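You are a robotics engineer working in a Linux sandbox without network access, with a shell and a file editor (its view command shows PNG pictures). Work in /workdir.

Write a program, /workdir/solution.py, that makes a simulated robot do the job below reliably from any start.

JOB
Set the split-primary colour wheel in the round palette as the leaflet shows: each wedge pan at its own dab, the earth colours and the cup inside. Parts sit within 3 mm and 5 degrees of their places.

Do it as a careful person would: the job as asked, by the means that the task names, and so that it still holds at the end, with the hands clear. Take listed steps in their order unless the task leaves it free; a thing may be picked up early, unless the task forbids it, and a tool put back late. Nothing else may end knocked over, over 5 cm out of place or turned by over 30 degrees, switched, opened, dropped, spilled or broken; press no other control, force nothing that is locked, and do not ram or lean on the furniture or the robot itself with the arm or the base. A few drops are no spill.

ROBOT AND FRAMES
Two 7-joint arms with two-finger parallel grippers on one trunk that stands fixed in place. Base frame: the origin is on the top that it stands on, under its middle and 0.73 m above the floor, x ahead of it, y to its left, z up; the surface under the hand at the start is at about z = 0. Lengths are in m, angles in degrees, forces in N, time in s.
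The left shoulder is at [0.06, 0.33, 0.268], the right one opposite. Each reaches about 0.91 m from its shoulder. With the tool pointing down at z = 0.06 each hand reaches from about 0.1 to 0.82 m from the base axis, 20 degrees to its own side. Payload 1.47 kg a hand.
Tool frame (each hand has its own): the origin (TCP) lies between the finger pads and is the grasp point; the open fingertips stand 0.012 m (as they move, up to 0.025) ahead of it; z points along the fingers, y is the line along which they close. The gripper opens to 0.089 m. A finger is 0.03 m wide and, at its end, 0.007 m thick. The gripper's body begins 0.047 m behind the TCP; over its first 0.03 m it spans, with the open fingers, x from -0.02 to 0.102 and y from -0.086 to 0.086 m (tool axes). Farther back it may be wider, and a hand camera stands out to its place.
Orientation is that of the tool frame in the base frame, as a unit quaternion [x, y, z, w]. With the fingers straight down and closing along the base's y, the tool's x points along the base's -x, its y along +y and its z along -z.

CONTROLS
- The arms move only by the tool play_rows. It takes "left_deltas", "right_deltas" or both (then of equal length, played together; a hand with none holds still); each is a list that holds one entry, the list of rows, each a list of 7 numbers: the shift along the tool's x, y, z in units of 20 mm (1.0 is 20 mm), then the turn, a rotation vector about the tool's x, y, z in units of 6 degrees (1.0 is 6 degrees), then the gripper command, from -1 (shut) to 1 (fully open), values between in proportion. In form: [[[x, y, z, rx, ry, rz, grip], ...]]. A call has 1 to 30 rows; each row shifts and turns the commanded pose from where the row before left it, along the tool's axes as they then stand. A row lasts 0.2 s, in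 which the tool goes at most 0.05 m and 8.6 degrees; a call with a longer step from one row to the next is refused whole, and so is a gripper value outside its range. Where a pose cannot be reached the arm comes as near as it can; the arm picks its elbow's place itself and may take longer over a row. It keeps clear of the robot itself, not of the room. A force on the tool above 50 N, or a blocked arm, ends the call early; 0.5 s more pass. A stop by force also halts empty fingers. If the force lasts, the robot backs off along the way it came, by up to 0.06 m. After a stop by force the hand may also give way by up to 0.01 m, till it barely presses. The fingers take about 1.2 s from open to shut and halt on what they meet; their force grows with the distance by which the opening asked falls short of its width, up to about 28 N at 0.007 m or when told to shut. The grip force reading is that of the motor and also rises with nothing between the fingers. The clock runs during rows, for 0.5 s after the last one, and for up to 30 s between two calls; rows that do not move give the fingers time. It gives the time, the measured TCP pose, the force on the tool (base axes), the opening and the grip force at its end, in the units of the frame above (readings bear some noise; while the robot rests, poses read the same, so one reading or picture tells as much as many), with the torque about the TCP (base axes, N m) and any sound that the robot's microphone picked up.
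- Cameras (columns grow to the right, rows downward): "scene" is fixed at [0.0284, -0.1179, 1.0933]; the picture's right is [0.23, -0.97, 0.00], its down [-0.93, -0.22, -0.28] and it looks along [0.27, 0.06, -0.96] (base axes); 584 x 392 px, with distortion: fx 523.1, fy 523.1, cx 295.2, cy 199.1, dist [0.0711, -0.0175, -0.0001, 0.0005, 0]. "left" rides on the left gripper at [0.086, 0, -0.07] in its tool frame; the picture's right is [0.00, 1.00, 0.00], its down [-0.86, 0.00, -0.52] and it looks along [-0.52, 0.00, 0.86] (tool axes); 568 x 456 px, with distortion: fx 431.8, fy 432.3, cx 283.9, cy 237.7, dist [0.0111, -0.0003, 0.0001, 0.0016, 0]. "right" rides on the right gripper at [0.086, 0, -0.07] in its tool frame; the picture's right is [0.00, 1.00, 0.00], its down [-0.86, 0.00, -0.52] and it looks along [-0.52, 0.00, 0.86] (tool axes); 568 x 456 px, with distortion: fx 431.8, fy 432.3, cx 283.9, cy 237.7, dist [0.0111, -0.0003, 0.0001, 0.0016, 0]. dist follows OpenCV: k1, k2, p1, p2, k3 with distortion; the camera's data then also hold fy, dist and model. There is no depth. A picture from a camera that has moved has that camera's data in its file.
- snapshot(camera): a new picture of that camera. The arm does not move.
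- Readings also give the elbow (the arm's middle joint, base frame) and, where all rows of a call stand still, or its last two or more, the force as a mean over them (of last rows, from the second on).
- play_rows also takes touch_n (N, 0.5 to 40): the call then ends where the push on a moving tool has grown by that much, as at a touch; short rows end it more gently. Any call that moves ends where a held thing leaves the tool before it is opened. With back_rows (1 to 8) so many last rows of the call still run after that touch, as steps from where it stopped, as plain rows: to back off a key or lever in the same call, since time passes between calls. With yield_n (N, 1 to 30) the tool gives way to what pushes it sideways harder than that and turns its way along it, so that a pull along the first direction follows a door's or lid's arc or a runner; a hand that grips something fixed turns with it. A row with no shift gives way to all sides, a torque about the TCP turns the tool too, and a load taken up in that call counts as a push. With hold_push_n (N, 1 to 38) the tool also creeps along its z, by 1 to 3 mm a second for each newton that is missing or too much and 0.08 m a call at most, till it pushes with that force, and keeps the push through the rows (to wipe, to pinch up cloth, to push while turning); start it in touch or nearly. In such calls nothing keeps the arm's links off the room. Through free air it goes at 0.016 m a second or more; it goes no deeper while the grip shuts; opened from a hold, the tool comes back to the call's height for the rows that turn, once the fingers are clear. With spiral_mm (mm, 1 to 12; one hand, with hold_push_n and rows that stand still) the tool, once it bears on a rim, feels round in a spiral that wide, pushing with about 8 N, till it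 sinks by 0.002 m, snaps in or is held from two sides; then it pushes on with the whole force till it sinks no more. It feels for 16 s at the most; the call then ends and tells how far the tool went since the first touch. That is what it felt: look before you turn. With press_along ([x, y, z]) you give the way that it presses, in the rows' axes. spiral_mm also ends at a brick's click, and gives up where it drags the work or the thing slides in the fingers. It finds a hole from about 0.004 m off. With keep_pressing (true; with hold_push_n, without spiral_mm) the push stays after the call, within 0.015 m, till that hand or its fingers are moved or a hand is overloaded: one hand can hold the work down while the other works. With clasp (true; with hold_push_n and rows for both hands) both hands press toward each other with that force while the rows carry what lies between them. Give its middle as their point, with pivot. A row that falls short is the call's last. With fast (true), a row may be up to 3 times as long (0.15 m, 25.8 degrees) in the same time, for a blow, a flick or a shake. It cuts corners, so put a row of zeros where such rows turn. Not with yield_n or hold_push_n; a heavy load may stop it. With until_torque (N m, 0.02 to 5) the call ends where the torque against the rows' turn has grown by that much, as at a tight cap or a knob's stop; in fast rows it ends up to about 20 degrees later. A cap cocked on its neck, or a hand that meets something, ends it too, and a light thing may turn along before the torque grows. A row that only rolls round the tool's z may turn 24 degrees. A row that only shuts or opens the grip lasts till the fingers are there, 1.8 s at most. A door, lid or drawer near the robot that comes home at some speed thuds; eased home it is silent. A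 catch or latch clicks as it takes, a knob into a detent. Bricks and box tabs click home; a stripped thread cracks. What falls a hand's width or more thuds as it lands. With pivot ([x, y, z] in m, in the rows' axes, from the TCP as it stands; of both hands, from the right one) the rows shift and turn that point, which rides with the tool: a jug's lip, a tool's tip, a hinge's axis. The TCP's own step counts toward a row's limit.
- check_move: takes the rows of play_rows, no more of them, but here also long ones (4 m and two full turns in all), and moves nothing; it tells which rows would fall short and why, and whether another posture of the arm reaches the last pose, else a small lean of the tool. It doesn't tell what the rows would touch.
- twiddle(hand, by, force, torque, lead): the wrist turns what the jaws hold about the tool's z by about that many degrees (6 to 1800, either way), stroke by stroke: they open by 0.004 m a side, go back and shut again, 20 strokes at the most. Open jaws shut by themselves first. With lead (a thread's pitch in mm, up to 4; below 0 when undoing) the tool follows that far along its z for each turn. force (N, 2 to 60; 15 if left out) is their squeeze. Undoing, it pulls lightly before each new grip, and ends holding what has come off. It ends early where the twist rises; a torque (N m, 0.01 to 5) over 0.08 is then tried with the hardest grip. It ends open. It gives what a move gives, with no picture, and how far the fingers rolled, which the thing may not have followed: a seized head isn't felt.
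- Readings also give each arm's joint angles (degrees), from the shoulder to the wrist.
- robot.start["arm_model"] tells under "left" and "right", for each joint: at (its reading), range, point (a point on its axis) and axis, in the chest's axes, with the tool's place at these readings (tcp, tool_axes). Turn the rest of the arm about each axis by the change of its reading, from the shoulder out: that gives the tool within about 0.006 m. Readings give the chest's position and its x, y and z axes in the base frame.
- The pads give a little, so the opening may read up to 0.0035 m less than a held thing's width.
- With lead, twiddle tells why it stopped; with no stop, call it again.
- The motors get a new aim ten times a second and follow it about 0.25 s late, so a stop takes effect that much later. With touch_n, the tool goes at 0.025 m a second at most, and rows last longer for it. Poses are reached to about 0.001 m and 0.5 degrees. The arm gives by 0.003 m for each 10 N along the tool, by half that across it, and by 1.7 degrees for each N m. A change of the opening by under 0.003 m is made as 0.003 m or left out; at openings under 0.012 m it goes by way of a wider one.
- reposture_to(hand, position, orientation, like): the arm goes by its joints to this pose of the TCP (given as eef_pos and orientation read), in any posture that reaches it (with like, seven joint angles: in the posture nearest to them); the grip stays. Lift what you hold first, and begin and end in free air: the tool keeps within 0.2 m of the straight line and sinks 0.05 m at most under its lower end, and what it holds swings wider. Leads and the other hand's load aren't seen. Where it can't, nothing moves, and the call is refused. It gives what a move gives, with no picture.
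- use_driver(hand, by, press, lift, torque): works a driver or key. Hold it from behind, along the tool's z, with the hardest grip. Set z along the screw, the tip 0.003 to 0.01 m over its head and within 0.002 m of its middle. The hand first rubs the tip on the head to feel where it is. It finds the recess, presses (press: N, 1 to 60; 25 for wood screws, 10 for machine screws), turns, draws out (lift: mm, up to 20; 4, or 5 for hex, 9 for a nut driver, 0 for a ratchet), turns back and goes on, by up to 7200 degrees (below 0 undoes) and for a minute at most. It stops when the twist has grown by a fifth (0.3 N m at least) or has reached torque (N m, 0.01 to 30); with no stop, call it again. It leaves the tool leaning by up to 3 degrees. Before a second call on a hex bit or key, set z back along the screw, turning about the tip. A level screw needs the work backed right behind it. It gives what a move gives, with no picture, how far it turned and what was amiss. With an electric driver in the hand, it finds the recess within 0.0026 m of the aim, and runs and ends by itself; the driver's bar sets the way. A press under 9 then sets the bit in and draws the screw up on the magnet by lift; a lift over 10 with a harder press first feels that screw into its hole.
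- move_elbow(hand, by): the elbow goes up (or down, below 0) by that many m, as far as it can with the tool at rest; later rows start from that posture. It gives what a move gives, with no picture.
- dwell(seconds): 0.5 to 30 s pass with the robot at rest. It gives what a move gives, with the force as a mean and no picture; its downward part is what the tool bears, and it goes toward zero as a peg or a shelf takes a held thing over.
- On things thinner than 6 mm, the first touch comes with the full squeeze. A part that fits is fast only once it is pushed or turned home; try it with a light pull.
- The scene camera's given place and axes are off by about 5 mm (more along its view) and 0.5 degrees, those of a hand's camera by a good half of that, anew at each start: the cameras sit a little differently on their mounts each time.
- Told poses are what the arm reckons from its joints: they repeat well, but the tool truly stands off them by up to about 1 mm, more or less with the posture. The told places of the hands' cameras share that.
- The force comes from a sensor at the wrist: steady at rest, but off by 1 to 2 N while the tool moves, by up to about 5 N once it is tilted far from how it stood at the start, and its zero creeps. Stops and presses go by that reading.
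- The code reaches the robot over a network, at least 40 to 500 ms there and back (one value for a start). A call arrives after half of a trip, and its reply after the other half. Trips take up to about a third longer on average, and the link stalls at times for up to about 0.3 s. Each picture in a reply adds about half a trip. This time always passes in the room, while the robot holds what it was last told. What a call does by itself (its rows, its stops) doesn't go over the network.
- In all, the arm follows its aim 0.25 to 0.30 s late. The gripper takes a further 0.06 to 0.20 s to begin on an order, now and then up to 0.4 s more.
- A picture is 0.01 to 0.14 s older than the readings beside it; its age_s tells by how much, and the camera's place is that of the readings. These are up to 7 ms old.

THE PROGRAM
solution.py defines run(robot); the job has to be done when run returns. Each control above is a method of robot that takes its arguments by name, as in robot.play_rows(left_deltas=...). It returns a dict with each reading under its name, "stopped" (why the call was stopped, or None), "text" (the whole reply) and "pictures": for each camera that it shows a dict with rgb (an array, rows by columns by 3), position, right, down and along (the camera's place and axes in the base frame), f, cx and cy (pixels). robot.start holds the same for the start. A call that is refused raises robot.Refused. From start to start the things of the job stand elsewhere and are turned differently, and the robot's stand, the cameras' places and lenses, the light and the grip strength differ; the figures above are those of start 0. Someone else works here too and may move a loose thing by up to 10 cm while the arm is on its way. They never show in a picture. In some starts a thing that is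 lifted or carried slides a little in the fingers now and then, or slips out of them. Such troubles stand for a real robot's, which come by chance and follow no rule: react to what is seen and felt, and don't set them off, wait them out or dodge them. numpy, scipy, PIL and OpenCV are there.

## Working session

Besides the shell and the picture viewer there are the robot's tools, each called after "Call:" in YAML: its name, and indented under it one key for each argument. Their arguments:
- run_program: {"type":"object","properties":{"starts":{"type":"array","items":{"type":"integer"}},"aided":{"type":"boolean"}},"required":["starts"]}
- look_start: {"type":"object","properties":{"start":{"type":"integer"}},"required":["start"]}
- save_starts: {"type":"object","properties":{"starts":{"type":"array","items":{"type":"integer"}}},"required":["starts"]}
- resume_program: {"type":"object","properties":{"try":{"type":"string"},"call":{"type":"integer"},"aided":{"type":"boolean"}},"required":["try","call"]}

Start 0 reads:
t: 0.0
left_eef_pos: [0.384, 0.0788, 0.3292]
left_orientation: [-0.001, 1.0, 0.0, 0.0]
left_force: [0.0, 0.0, 0.0]
left_torque: [0.0, 0.0, 0.0]
left_gripper_width: 0.0888
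left_gripper_force: 0.0
left_joint angles: [39.7, -13.5, -1.7, 114.5, -0.4, 79.0, -141.8]
left_elbow: [0.0481, 0.342, 0.565]
right_eef_pos: [0.3903, -0.2481, 0.3491]
right_orientation: [-0.001, 1.0, 0.0, 0.0]
right_force: [0.0, 0.0, 0.0]
right_torque: [0.0, 0.0, 0.0]
right_gripper_width: 0.0888
right_gripper_force: 0.0
right_joint angles: [75.7, -40.8, -41.6, 120.9, -25.7, 91.8, -139.1]
right_elbow: [0.054, -0.495, 0.515]
chest position: [0.0001, -0.0, 0.2682]
chest axes: [[1.0, 0.0004, 0.0], [-0.0004, 1.0, 0.0], [0.0, 0.0, 1.0]]
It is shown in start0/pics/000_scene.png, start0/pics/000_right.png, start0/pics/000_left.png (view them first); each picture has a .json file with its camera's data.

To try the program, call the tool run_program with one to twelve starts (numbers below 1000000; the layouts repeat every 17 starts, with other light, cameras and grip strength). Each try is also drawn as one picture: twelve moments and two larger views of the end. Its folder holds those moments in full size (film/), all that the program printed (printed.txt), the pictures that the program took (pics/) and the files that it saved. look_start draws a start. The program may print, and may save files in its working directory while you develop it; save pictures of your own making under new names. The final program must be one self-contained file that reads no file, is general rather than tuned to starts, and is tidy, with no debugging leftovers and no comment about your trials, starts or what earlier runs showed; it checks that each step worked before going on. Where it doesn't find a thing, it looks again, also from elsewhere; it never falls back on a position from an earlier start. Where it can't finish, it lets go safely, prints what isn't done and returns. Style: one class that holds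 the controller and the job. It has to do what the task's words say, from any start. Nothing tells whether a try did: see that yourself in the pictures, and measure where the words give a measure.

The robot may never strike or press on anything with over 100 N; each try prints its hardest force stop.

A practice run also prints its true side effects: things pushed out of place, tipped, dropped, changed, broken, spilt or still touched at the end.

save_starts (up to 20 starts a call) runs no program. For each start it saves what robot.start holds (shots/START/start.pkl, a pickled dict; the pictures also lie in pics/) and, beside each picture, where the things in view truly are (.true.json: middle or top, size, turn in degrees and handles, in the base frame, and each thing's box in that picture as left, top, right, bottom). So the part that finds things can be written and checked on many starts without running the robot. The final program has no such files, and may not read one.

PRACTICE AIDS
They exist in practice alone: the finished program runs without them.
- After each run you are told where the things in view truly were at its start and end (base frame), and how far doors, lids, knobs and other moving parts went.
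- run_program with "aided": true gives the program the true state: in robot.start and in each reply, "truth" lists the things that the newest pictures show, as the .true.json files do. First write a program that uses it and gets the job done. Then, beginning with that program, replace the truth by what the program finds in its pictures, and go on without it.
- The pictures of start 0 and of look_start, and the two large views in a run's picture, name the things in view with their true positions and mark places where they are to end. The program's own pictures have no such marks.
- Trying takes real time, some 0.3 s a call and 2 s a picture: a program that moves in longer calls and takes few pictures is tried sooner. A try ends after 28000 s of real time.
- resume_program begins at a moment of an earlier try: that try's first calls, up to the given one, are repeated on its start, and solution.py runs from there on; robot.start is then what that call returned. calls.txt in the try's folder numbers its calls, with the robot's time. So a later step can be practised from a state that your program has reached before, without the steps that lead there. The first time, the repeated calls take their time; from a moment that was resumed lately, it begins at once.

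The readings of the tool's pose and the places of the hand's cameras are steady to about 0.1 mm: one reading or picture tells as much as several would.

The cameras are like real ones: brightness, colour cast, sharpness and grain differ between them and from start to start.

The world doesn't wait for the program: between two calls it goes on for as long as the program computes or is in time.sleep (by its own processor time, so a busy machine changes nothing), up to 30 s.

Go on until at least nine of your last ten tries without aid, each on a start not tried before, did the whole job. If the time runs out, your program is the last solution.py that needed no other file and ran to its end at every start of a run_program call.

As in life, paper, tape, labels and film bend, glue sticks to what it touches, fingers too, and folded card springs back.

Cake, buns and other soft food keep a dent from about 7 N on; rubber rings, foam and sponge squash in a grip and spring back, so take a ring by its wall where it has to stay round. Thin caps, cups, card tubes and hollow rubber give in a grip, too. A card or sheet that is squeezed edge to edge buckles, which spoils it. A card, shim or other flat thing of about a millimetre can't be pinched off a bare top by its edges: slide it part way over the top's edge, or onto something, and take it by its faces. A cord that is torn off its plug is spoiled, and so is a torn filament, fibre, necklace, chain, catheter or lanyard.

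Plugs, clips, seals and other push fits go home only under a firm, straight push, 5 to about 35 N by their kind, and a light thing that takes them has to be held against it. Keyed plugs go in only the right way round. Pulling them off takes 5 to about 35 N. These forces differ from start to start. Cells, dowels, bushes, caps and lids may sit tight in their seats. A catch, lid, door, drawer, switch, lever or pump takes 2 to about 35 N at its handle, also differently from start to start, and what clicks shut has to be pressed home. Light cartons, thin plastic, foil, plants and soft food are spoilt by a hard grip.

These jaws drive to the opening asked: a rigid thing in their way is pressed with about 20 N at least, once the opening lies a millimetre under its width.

```bash
cd /workdir; ls -laR . | head -50; cat start0/pics/*.json; nproc; free -g; python3 -V
```

```text
.:
total 16
drwxr-xr-x  4 agent agent 4096 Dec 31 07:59 .
drwxr-xr-x 22 root  root  4096 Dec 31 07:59 ..
drwxr-xr-x  2 agent agent 4096 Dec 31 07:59 pics
drwxr-xr-x  3 agent agent 4096 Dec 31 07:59 start0

./pics:
total 8
drwxr-xr-x 2 agent agent 4096 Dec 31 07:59 .
drwxr-xr-x 4 agent agent 4096 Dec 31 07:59 ..

./start0:
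total 12
drwxr-xr-x 3 agent agent 4096 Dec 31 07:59 .
drwxr-xr-x 4 agent agent 4096 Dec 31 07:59 ..
drwxr-xr-x 2 agent agent 4096 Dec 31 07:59 pics

./start0/pics:
total 1020
drwxr-xr-x 2 agent agent   4096 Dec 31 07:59 .
drwxr-xr-x 3 agent agent   4096 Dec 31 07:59 ..
-rw-r--r-- 1 agent agent    272 Jan  1  1970 000_left.json
-rw-r--r-- 1 agent agent 329156 Jan  1  1970 000_left.png
-rw-r--r-- 1 agent agent    272 Jan  1  1970 000_right.json
-rw-r--r-- 1 agent agent 337740 Jan  1  1970 000_right.png
-rw-r--r-- 1 agent agent    277 Jan  1  1970 000_scene.json
-rw-r--r-- 1 agent agent 350224 Jan  1  1970 000_scene.png
{"position": [0.298, 0.0787, 0.3992], "right": [-0.0031, 1.0, 0.0001], "down": [0.8557, 0.0025, 0.5175], "along": [0.5175, 0.0017, -0.8557], "f": 431.8, "cx": 283.9, "cy": 237.7, "fy": 432.3, "dist": [0.0111, -0.0003, 0.0001, 0.0016, 0], "model": "radial", "age_s": 0.031}{"position": [0.3044, -0.2483, 0.4194], "right": [-0.0021, 1.0, 0.001], "down": [0.8561, 0.0013, 0.5169], "along": [0.5169, 0.002, -0.8561], "f": 431.8, "cx": 283.9, "cy": 237.7, "fy": 432.3, "dist": [0.0111, -0.0003, 0.0001, 0.0016, 0], "model": "radial", "age_s": 0.034}{"position": [0.0284, -0.1179, 1.0933], "right": [0.2311, -0.9729, 0.0], "down": [-0.9344, -0.222, -0.2786], "along": [0.2711, 0.0644, -0.9604], "f": 523.1, "cx": 295.2, "cy": 199.1, "fy": 523.1, "dist": [0.0711, -0.0175, -0.0001, 0.0005, 0], "model": "radial", "age_s": 0.109}2
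               total        used        free      shared  buff/cache   available
Mem:               3           0           3           0           0           3
Swap:              0           0           0
Python 3.13.15
```

View /workdir/start0/pics/000_scene.png

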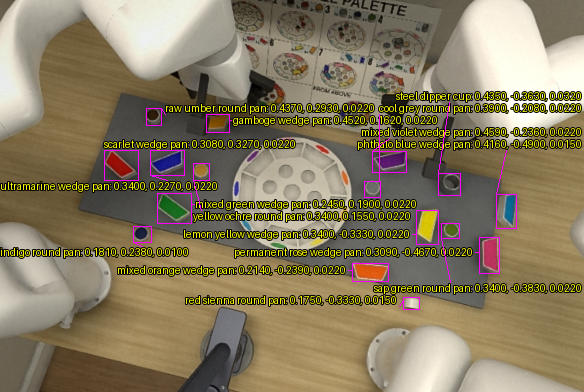

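View /workdir/start0/pics/000_right.png

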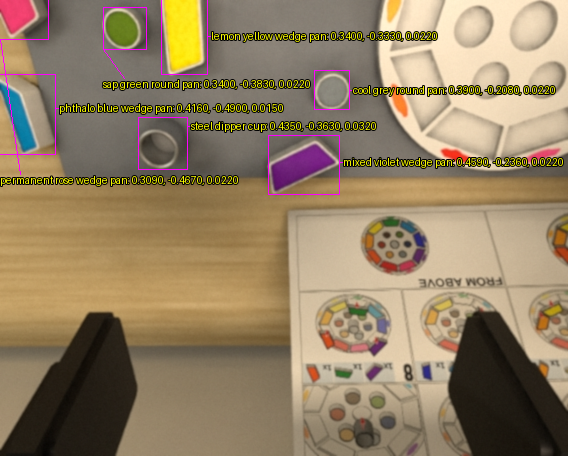

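View /workdir/start0/pics/000_left.png

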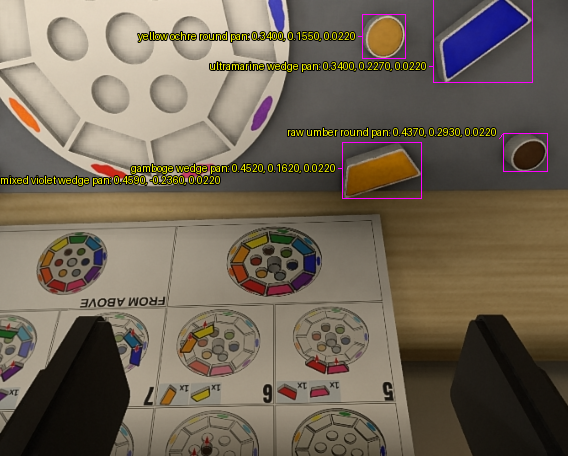

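Call:
save_starts:
  starts: [0,1,2,3,4,5,6,7,8,9,10,11,12,13,14,15,16]

```text
shots/0: start.pkl, pics/000_scene.true.json, pics/000_right.true.json, pics/000_left.true.json
shots/1: start.pkl, pics/000_scene.true.json, pics/000_right.true.json, pics/000_left.true.json
shots/2: start.pkl, pics/000_scene.true.json, pics/000_right.true.json, pics/000_left.true.json
shots/3: start.pkl, pics/000_scene.true.json, pics/000_right.true.json, pics/000_left.true.json
shots/4: start.pkl, pics/000_scene.true.json, pics/000_right.true.json, pics/000_left.true.json
shots/5: start.pkl, pics/000_scene.true.json, pics/000_right.true.json, pics/000_left.true.json
shots/6: start.pkl, pics/000_scene.true.json, pics/000_right.true.json, pics/000_left.true.json
shots/7: start.pkl, pics/000_scene.true.json, pics/000_right.true.json, pics/000_left.true.json
shots/8: start.pkl, pics/000_scene.true.json, pics/000_right.true.json, pics/000_left.true.json
shots/9: start.pkl, pics/000_scene.true.json, pics/000_right.true.json, pics/000_left.true.json
shots/10: start.pkl, pics/000_scene.true.json, pics/000_right.true.json, pics/000_left.true.json
shots/11: start.pkl, pics/000_scene.true.json, pics/000_right.true.json, pics/000_left.true.json
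shots/12: start.pkl, pics/000_scene.true.json, pics/000_right.true.json, pics/000_left.true.json
shots/13: start.pkl, pics/000_scene.true.json, pics/000_right.true.json, pics/000_left.true.json
shots/14: start.pkl, pics/000_scene.true.json, pics/000_right.true.json, pics/000_left.true.json
shots/15: start.pkl, pics/000_scene.true.json, pics/000_right.true.json, pics/000_left.true.json
shots/16: start.pkl, pics/000_scene.true.json, pics/000_right.true.json, pics/000_left.true.json
```

Call:
look_start:
  start: 1

```text
t: 0.0
left_eef_pos: [0.5907, 0.0957, 0.2745]
left_orientation: [0.0, 1.0, 0.0, 0.0]
left_force: [0.0, 0.0, 0.0]
left_torque: [0.0, 0.0, 0.0]
left_gripper_width: 0.0887
left_gripper_force: 0.1
left_joint angles: [1.1, 23.1, 29.3, 82.1, -11.3, 77.8, -149.2]
left_elbow: [0.2159, 0.301, 0.52]
right_eef_pos: [0.4048, -0.4036, 0.3412]
right_orientation: [0.0, 1.0, 0.0, 0.0]
right_force: [0.0, 0.0, 0.0]
right_torque: [0.0, 0.0, 0.0]
right_gripper_width: 0.0887
right_gripper_force: 0.1
right_joint angles: [-61.0, -32.3, 36.2, 121.2, 18.4, 86.1, 149.4]
right_elbow: [0.0289, -0.209, 0.538]
chest position: [0.0001, 0.0001, 0.2679]
chest axes: [[1.0, 0.0, 0.0], [0.0, 1.0, 0.0], [0.0, 0.0, 1.0]]
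pictures: runs/002_start1/pics/000_scene.png, runs/002_start1/pics/000_right.png, runs/002_start1/pics/000_left.png
```

```bash
cd /workdir; ls shots/0 shots/0/pics; cat shots/0/pics/000_scene.true.json; python3 -c "
import pickle
d=pickle.load(open('shots/0/start.pkl','rb'))
for k,v in d.items():
    if k!='pictures': print(k,v)
    else:
        for c,p in v.items(): print(c,{a:b for a,b in p.items() if a!='rgb'})
"; pip list 2>/dev/null
```

```text
shots/0:
pics
start.pkl

shots/0/pics:
000_left.json
000_left.png
000_left.true.json
000_right.json
000_right.png
000_right.true.json
000_scene.json
000_scene.png
000_scene.true.json
{"time_s": 0.0, "things": [{"name": "scarlet wedge pan", "centre": [0.308, 0.327, 0.022], "size": [0.072, 0.031, 0.02], "yaw": -118.0, "tilt": 0, "foot_top_z": [0.012, 0.032], "box": [104, 150, 138, 180]}, {"name": "mixed orange wedge pan", "centre": [0.214, -0.239, 0.022], "size": [0.072, 0.031, 0.02], "yaw": -82.0, "tilt": 0, "foot_top_z": [0.012, 0.032], "box": [352, 263, 388, 281]}, {"name": "gamboge wedge pan", "centre": [0.452, 0.162, 0.022], "size": [0.072, 0.031, 0.02], "yaw": -71.0, "tilt": 0, "foot_top_z": [0.012, 0.032], "box": [206, 114, 229, 132]}, {"name": "lemon yellow wedge pan", "centre": [0.34, -0.333, 0.022], "size": [0.072, 0.031, 0.02], "yaw": 178.0, "tilt": 0, "foot_top_z": [0.012, 0.032], "box": [416, 210, 438, 244]}, {"name": "mixed green wedge pan", "centre": [0.245, 0.19, 0.022], "size": [0.072, 0.031, 0.02], "yaw": -112.0, "tilt": 0, "foot_top_z": [0.012, 0.032], "box": [157, 193, 191, 223]}, {"name": "phthalo blue wedge pan", "centre": [0.416, -0.49, 0.015], "size": [0.072, 0.031, 0.02], "yaw": -179.0, "tilt": 28, "foot_top_z": [-0.001, 0.031], "box": [496, 194, 516, 228]}, {"name": "ultramarine wedge pan", "centre":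 [0.34, 0.227, 0.022], "size": [0.072, 0.031, 0.02], "yaw": -52.0, "tilt": 0, "foot_top_z": [0.012, 0.032], "box": [150, 150, 184, 175]}, {"name": "mixed violet wedge pan", "centre": [0.459, -0.236, 0.022], "size": [0.072, 0.031, 0.02], "yaw": -63.0, "tilt": 0, "foot_top_z": [0.012, 0.032], "box": [372, 151, 406, 172]}, {"name": "permanent rose wedge pan", "centre": [0.309, -0.467, 0.022], "size": [0.072, 0.031, 0.02], "yaw": -171.0, "tilt": 0, "foot_top_z": [0.012, 0.032], "box": [479, 237, 499, 273]}, {"name": "yellow ochre round pan", "centre": [0.34, 0.155, 0.022], "size": [0.03, 0.03, 0.02], "yaw": -90.0, "tilt": 0, "foot_top_z": [0.012, 0.032], "box": [193, 163, 209, 180]}, {"name": "red sienna round pan", "centre": [0.175, -0.333, 0.015], "size": [0.03, 0.03, 0.02], "yaw": 95.0, "tilt": 90, "foot_top_z": [-0.003, 0.032], "box": [403, 297, 419, 309]}, {"name": "raw umber round pan", "centre": [0.437, 0.293, 0.022], "size": [0.03, 0.03, 0.02], "yaw": 67.0, "tilt": 0, "foot_top_z": [0.012, 0.032], "box": [146, 108, 161, 125]}, {"name": "sap green round pan", "centre": [0.34, -0.383, 0.022], "size": [0.03, 0.03, 0.02], "yaw": -111.0, "tilt": 0, "foot_top_z": [0.012, 0.032], "box": [441, 223, 459, 238]}, {"name": "indigo round pan", "centre": [0.181, 0.238, 0.01], "size": [0.03, 0.03, 0.02], "yaw": -116.0, "tilt": 0, "foot_top_z": [0.0, 0.02], "box": [133, 226, 151, 242]}, {"name": "cool grey round pan", "centre": [0.39, -0.208, 0.022], "size": [0.03, 0.03, 0.02], "yaw": 148.0, "tilt": 0, "foot_top_z": [0.012, 0.032], "box": [364, 181, 380, 197]}, {"name": "steel dipper cup", "centre": [0.435, -0.363, 0.032], "size": [0.036, 0.036, 0.04], "yaw": -90.0, "tilt": 0, "foot_top_z": [0.012, 0.052], "box": [438, 173, 460, 195]}]}stopped None
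text t: 0.0
left_eef_pos: [0.384, 0.0788, 0.3292]
left_orientation: [-0.001, 1.0, 0.0, 0.0]
left_force: [0.0, 0.0, 0.0]
left_torque: [0.0, 0.0, 0.0]
left_gripper_width: 0.0888
left_gripper_force: 0.0
left_joint angles: [39.7, -13.5, -1.7, 114.5, -0.4, 79.0, -141.8]
left_elbow: [0.0481, 0.342, 0.565]
right_eef_pos: [0.3903, -0.2481, 0.3491]
right_orientation: [-0.001, 1.0, 0.0, 0.0]
right_force: [0.0, 0.0, 0.0]
right_torque: [0.0, 0.0, 0.0]
right_gripper_width: 0.0888
right_gripper_force: 0.0
right_joint angles: [75.7, -40.8, -41.6, 120.9, -25.7, 91.8, -139.1]
right_elbow: [0.054, -0.495, 0.515]
chest position: [0.0001, -0.0, 0.2682]
chest axes: [[1.0, 0.0004, 0.0], [-0.0004, 1.0, 0.0], [0.0, 0.0, 1.0]]
t 0.0
left_eef_pos [0.384, 0.0788, 0.3292]
left_orientation [-0.001, 1.0, 0.0, 0.0]
left_force [0.0, 0.0, 0.0]
left_torque [0.0, 0.0, 0.0]
left_gripper_width 0.0888
left_gripper_force 0.0
left_joint angles [39.7, -13.5, -1.7, 114.5, -0.4, 79.0, -141.8]
left_elbow [0.0481, 0.342, 0.565]
right_eef_pos [0.3903, -0.2481, 0.3491]
right_orientation [-0.001, 1.0, 0.0, 0.0]
right_force [0.0, 0.0, 0.0]
right_torque [0.0, 0.0, 0.0]
right_gripper_width 0.0888
right_gripper_force 0.0
right_joint angles [75.7, -40.8, -41.6, 120.9, -25.7, 91.8, -139.1]
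right_elbow [0.054, -0.495, 0.515]
chest position [0.0001, -0.0, 0.2682]
chest axes [[1.0, 0.0004, 0.0], [-0.0004, 1.0, 0.0], [0.0, 0.0, 1.0]]
scene {'position': array([ 0.0284, -0.1179,  1.0933]), 'right': array([ 0.2311, -0.9729,  0.    ]), 'down': array([-0.9344, -0.222 , -0.2786]), 'along': array([ 0.2711,  0.0644, -0.9604]), 'f': 523.1, 'cx': 295.2, 'cy': 199.1, 'fy': 523.1, 'dist': array([ 0.0711, -0.0175, -0.0001,  0.0005,  0.    ]), 'model': 'radial', 'age_s': 0.109}
right {'position': array([ 0.3044, -0.2483,  0.4194]), 'right': array([-0.0021,  1.    ,  0.001 ]), 'down': array([0.8561, 0.0013, 0.5169]), 'along': array([ 0.5169,  0.002 , -0.8561]), 'f': 431.8, 'cx': 283.9, 'cy': 237.7, 'fy': 432.3, 'dist': array([ 0.0111, -0.0003,  0.0001,  0.0016,  0.    ]), 'model': 'radial', 'age_s': 0.034}
left {'position': array([0.298 , 0.0787, 0.3992]), 'right': array([-3.1e-03,  1.0e+00,  1.0e-04]), 'down': array([0.8557, 0.0025, 0.5175]), 'along': array([ 0.5175,  0.0017, -0.8557]), 'f': 431.8, 'cx': 283.9, 'cy': 237.7, 'fy': 432.3, 'dist': array([ 0.0111, -0.0003,  0.0001,  0.0016,  0.    ]), 'model': 'radial', 'age_s': 0.031}
arm_model {'left': {'at': [39.75, -13.49, -1.72, 114.47, -0.41, 78.97, -141.77], 'range': [[-175.0, 175.0], [-116.0, 118.0], [-175.0, 175.0], [-3.0, 181.0], [-175.0, 175.0], [-95.0, 178.0], [-175.0, 175.0]], 'point': [[0.06, 0.33, 0.0], [0.06, 0.33, 0.0], [0.0075, 0.3737, 0.285], [0.0477, 0.3423, 0.2972], [0.324, 0.1259, 0.308], [0.324, 0.1259, 0.308], [0.3839, 0.0789, 0.211]], 'axis': [[0.0, 0.0, -1.0], [0.6394, 0.7688, 0.0], [0.1793, -0.1492, -0.9724], [0.6167, 0.7872, -0.007], [-0.7719, 0.6064, 0.1907], [0.6178, 0.7864, 0.0001], [-0.0006, 0.0004, 1.0]], 'slides': [False, False, False, False, False, False, False], 'tcp': [0.384, 0.0788, 0.0612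], 'tool_axes': [[-1.0, -0.0014, -0.0006], [-0.0014, 1.0, -0.0004], [0.0006, -0.0004, -1.0]]}, 'right': {'at': [75.67, -40.84, -41.6, 120.86, -25.71, 91.78, -139.13], 'range': [[-175.0, 175.0], [-116.0, 118.0], [-175.0, 175.0], [-3.0, 181.0], [-175.0, 175.0], [-95.0, 178.0], [-175.0, 175.0]], 'point': [[0.06, -0.33, 0.0], [0.06, -0.33, 0.0], [0.0126, -0.5156, 0.2217], [0.0537, -0.4955, 0.2474], [0.3328, -0.2982, 0.328], [0.3328, -0.2982, 0.328], [0.3902, -0.2483, 0.231]], 'axis': [[0.0, 0.0, 1.0], [-0.9689, 0.2475, 0.0], [-0.1618, -0.6336, 0.7566], [-0.6003, 0.6717, 0.4341], [0.7553, 0.6546, 0.0316], [-0.6549, 0.7557, 0.0005], [0.0001, 0.0008, -1.0]], 'slides': [False, False, False, False, False, False, False], 'tcp': [0.3902, -0.2482, 0.0812], 'tool_axes': [[-1.0, -0.0007, -0.0001], [-0.0007, 1.0, 0.0008], [0.0001, 0.0008, -1.0]]}}
```

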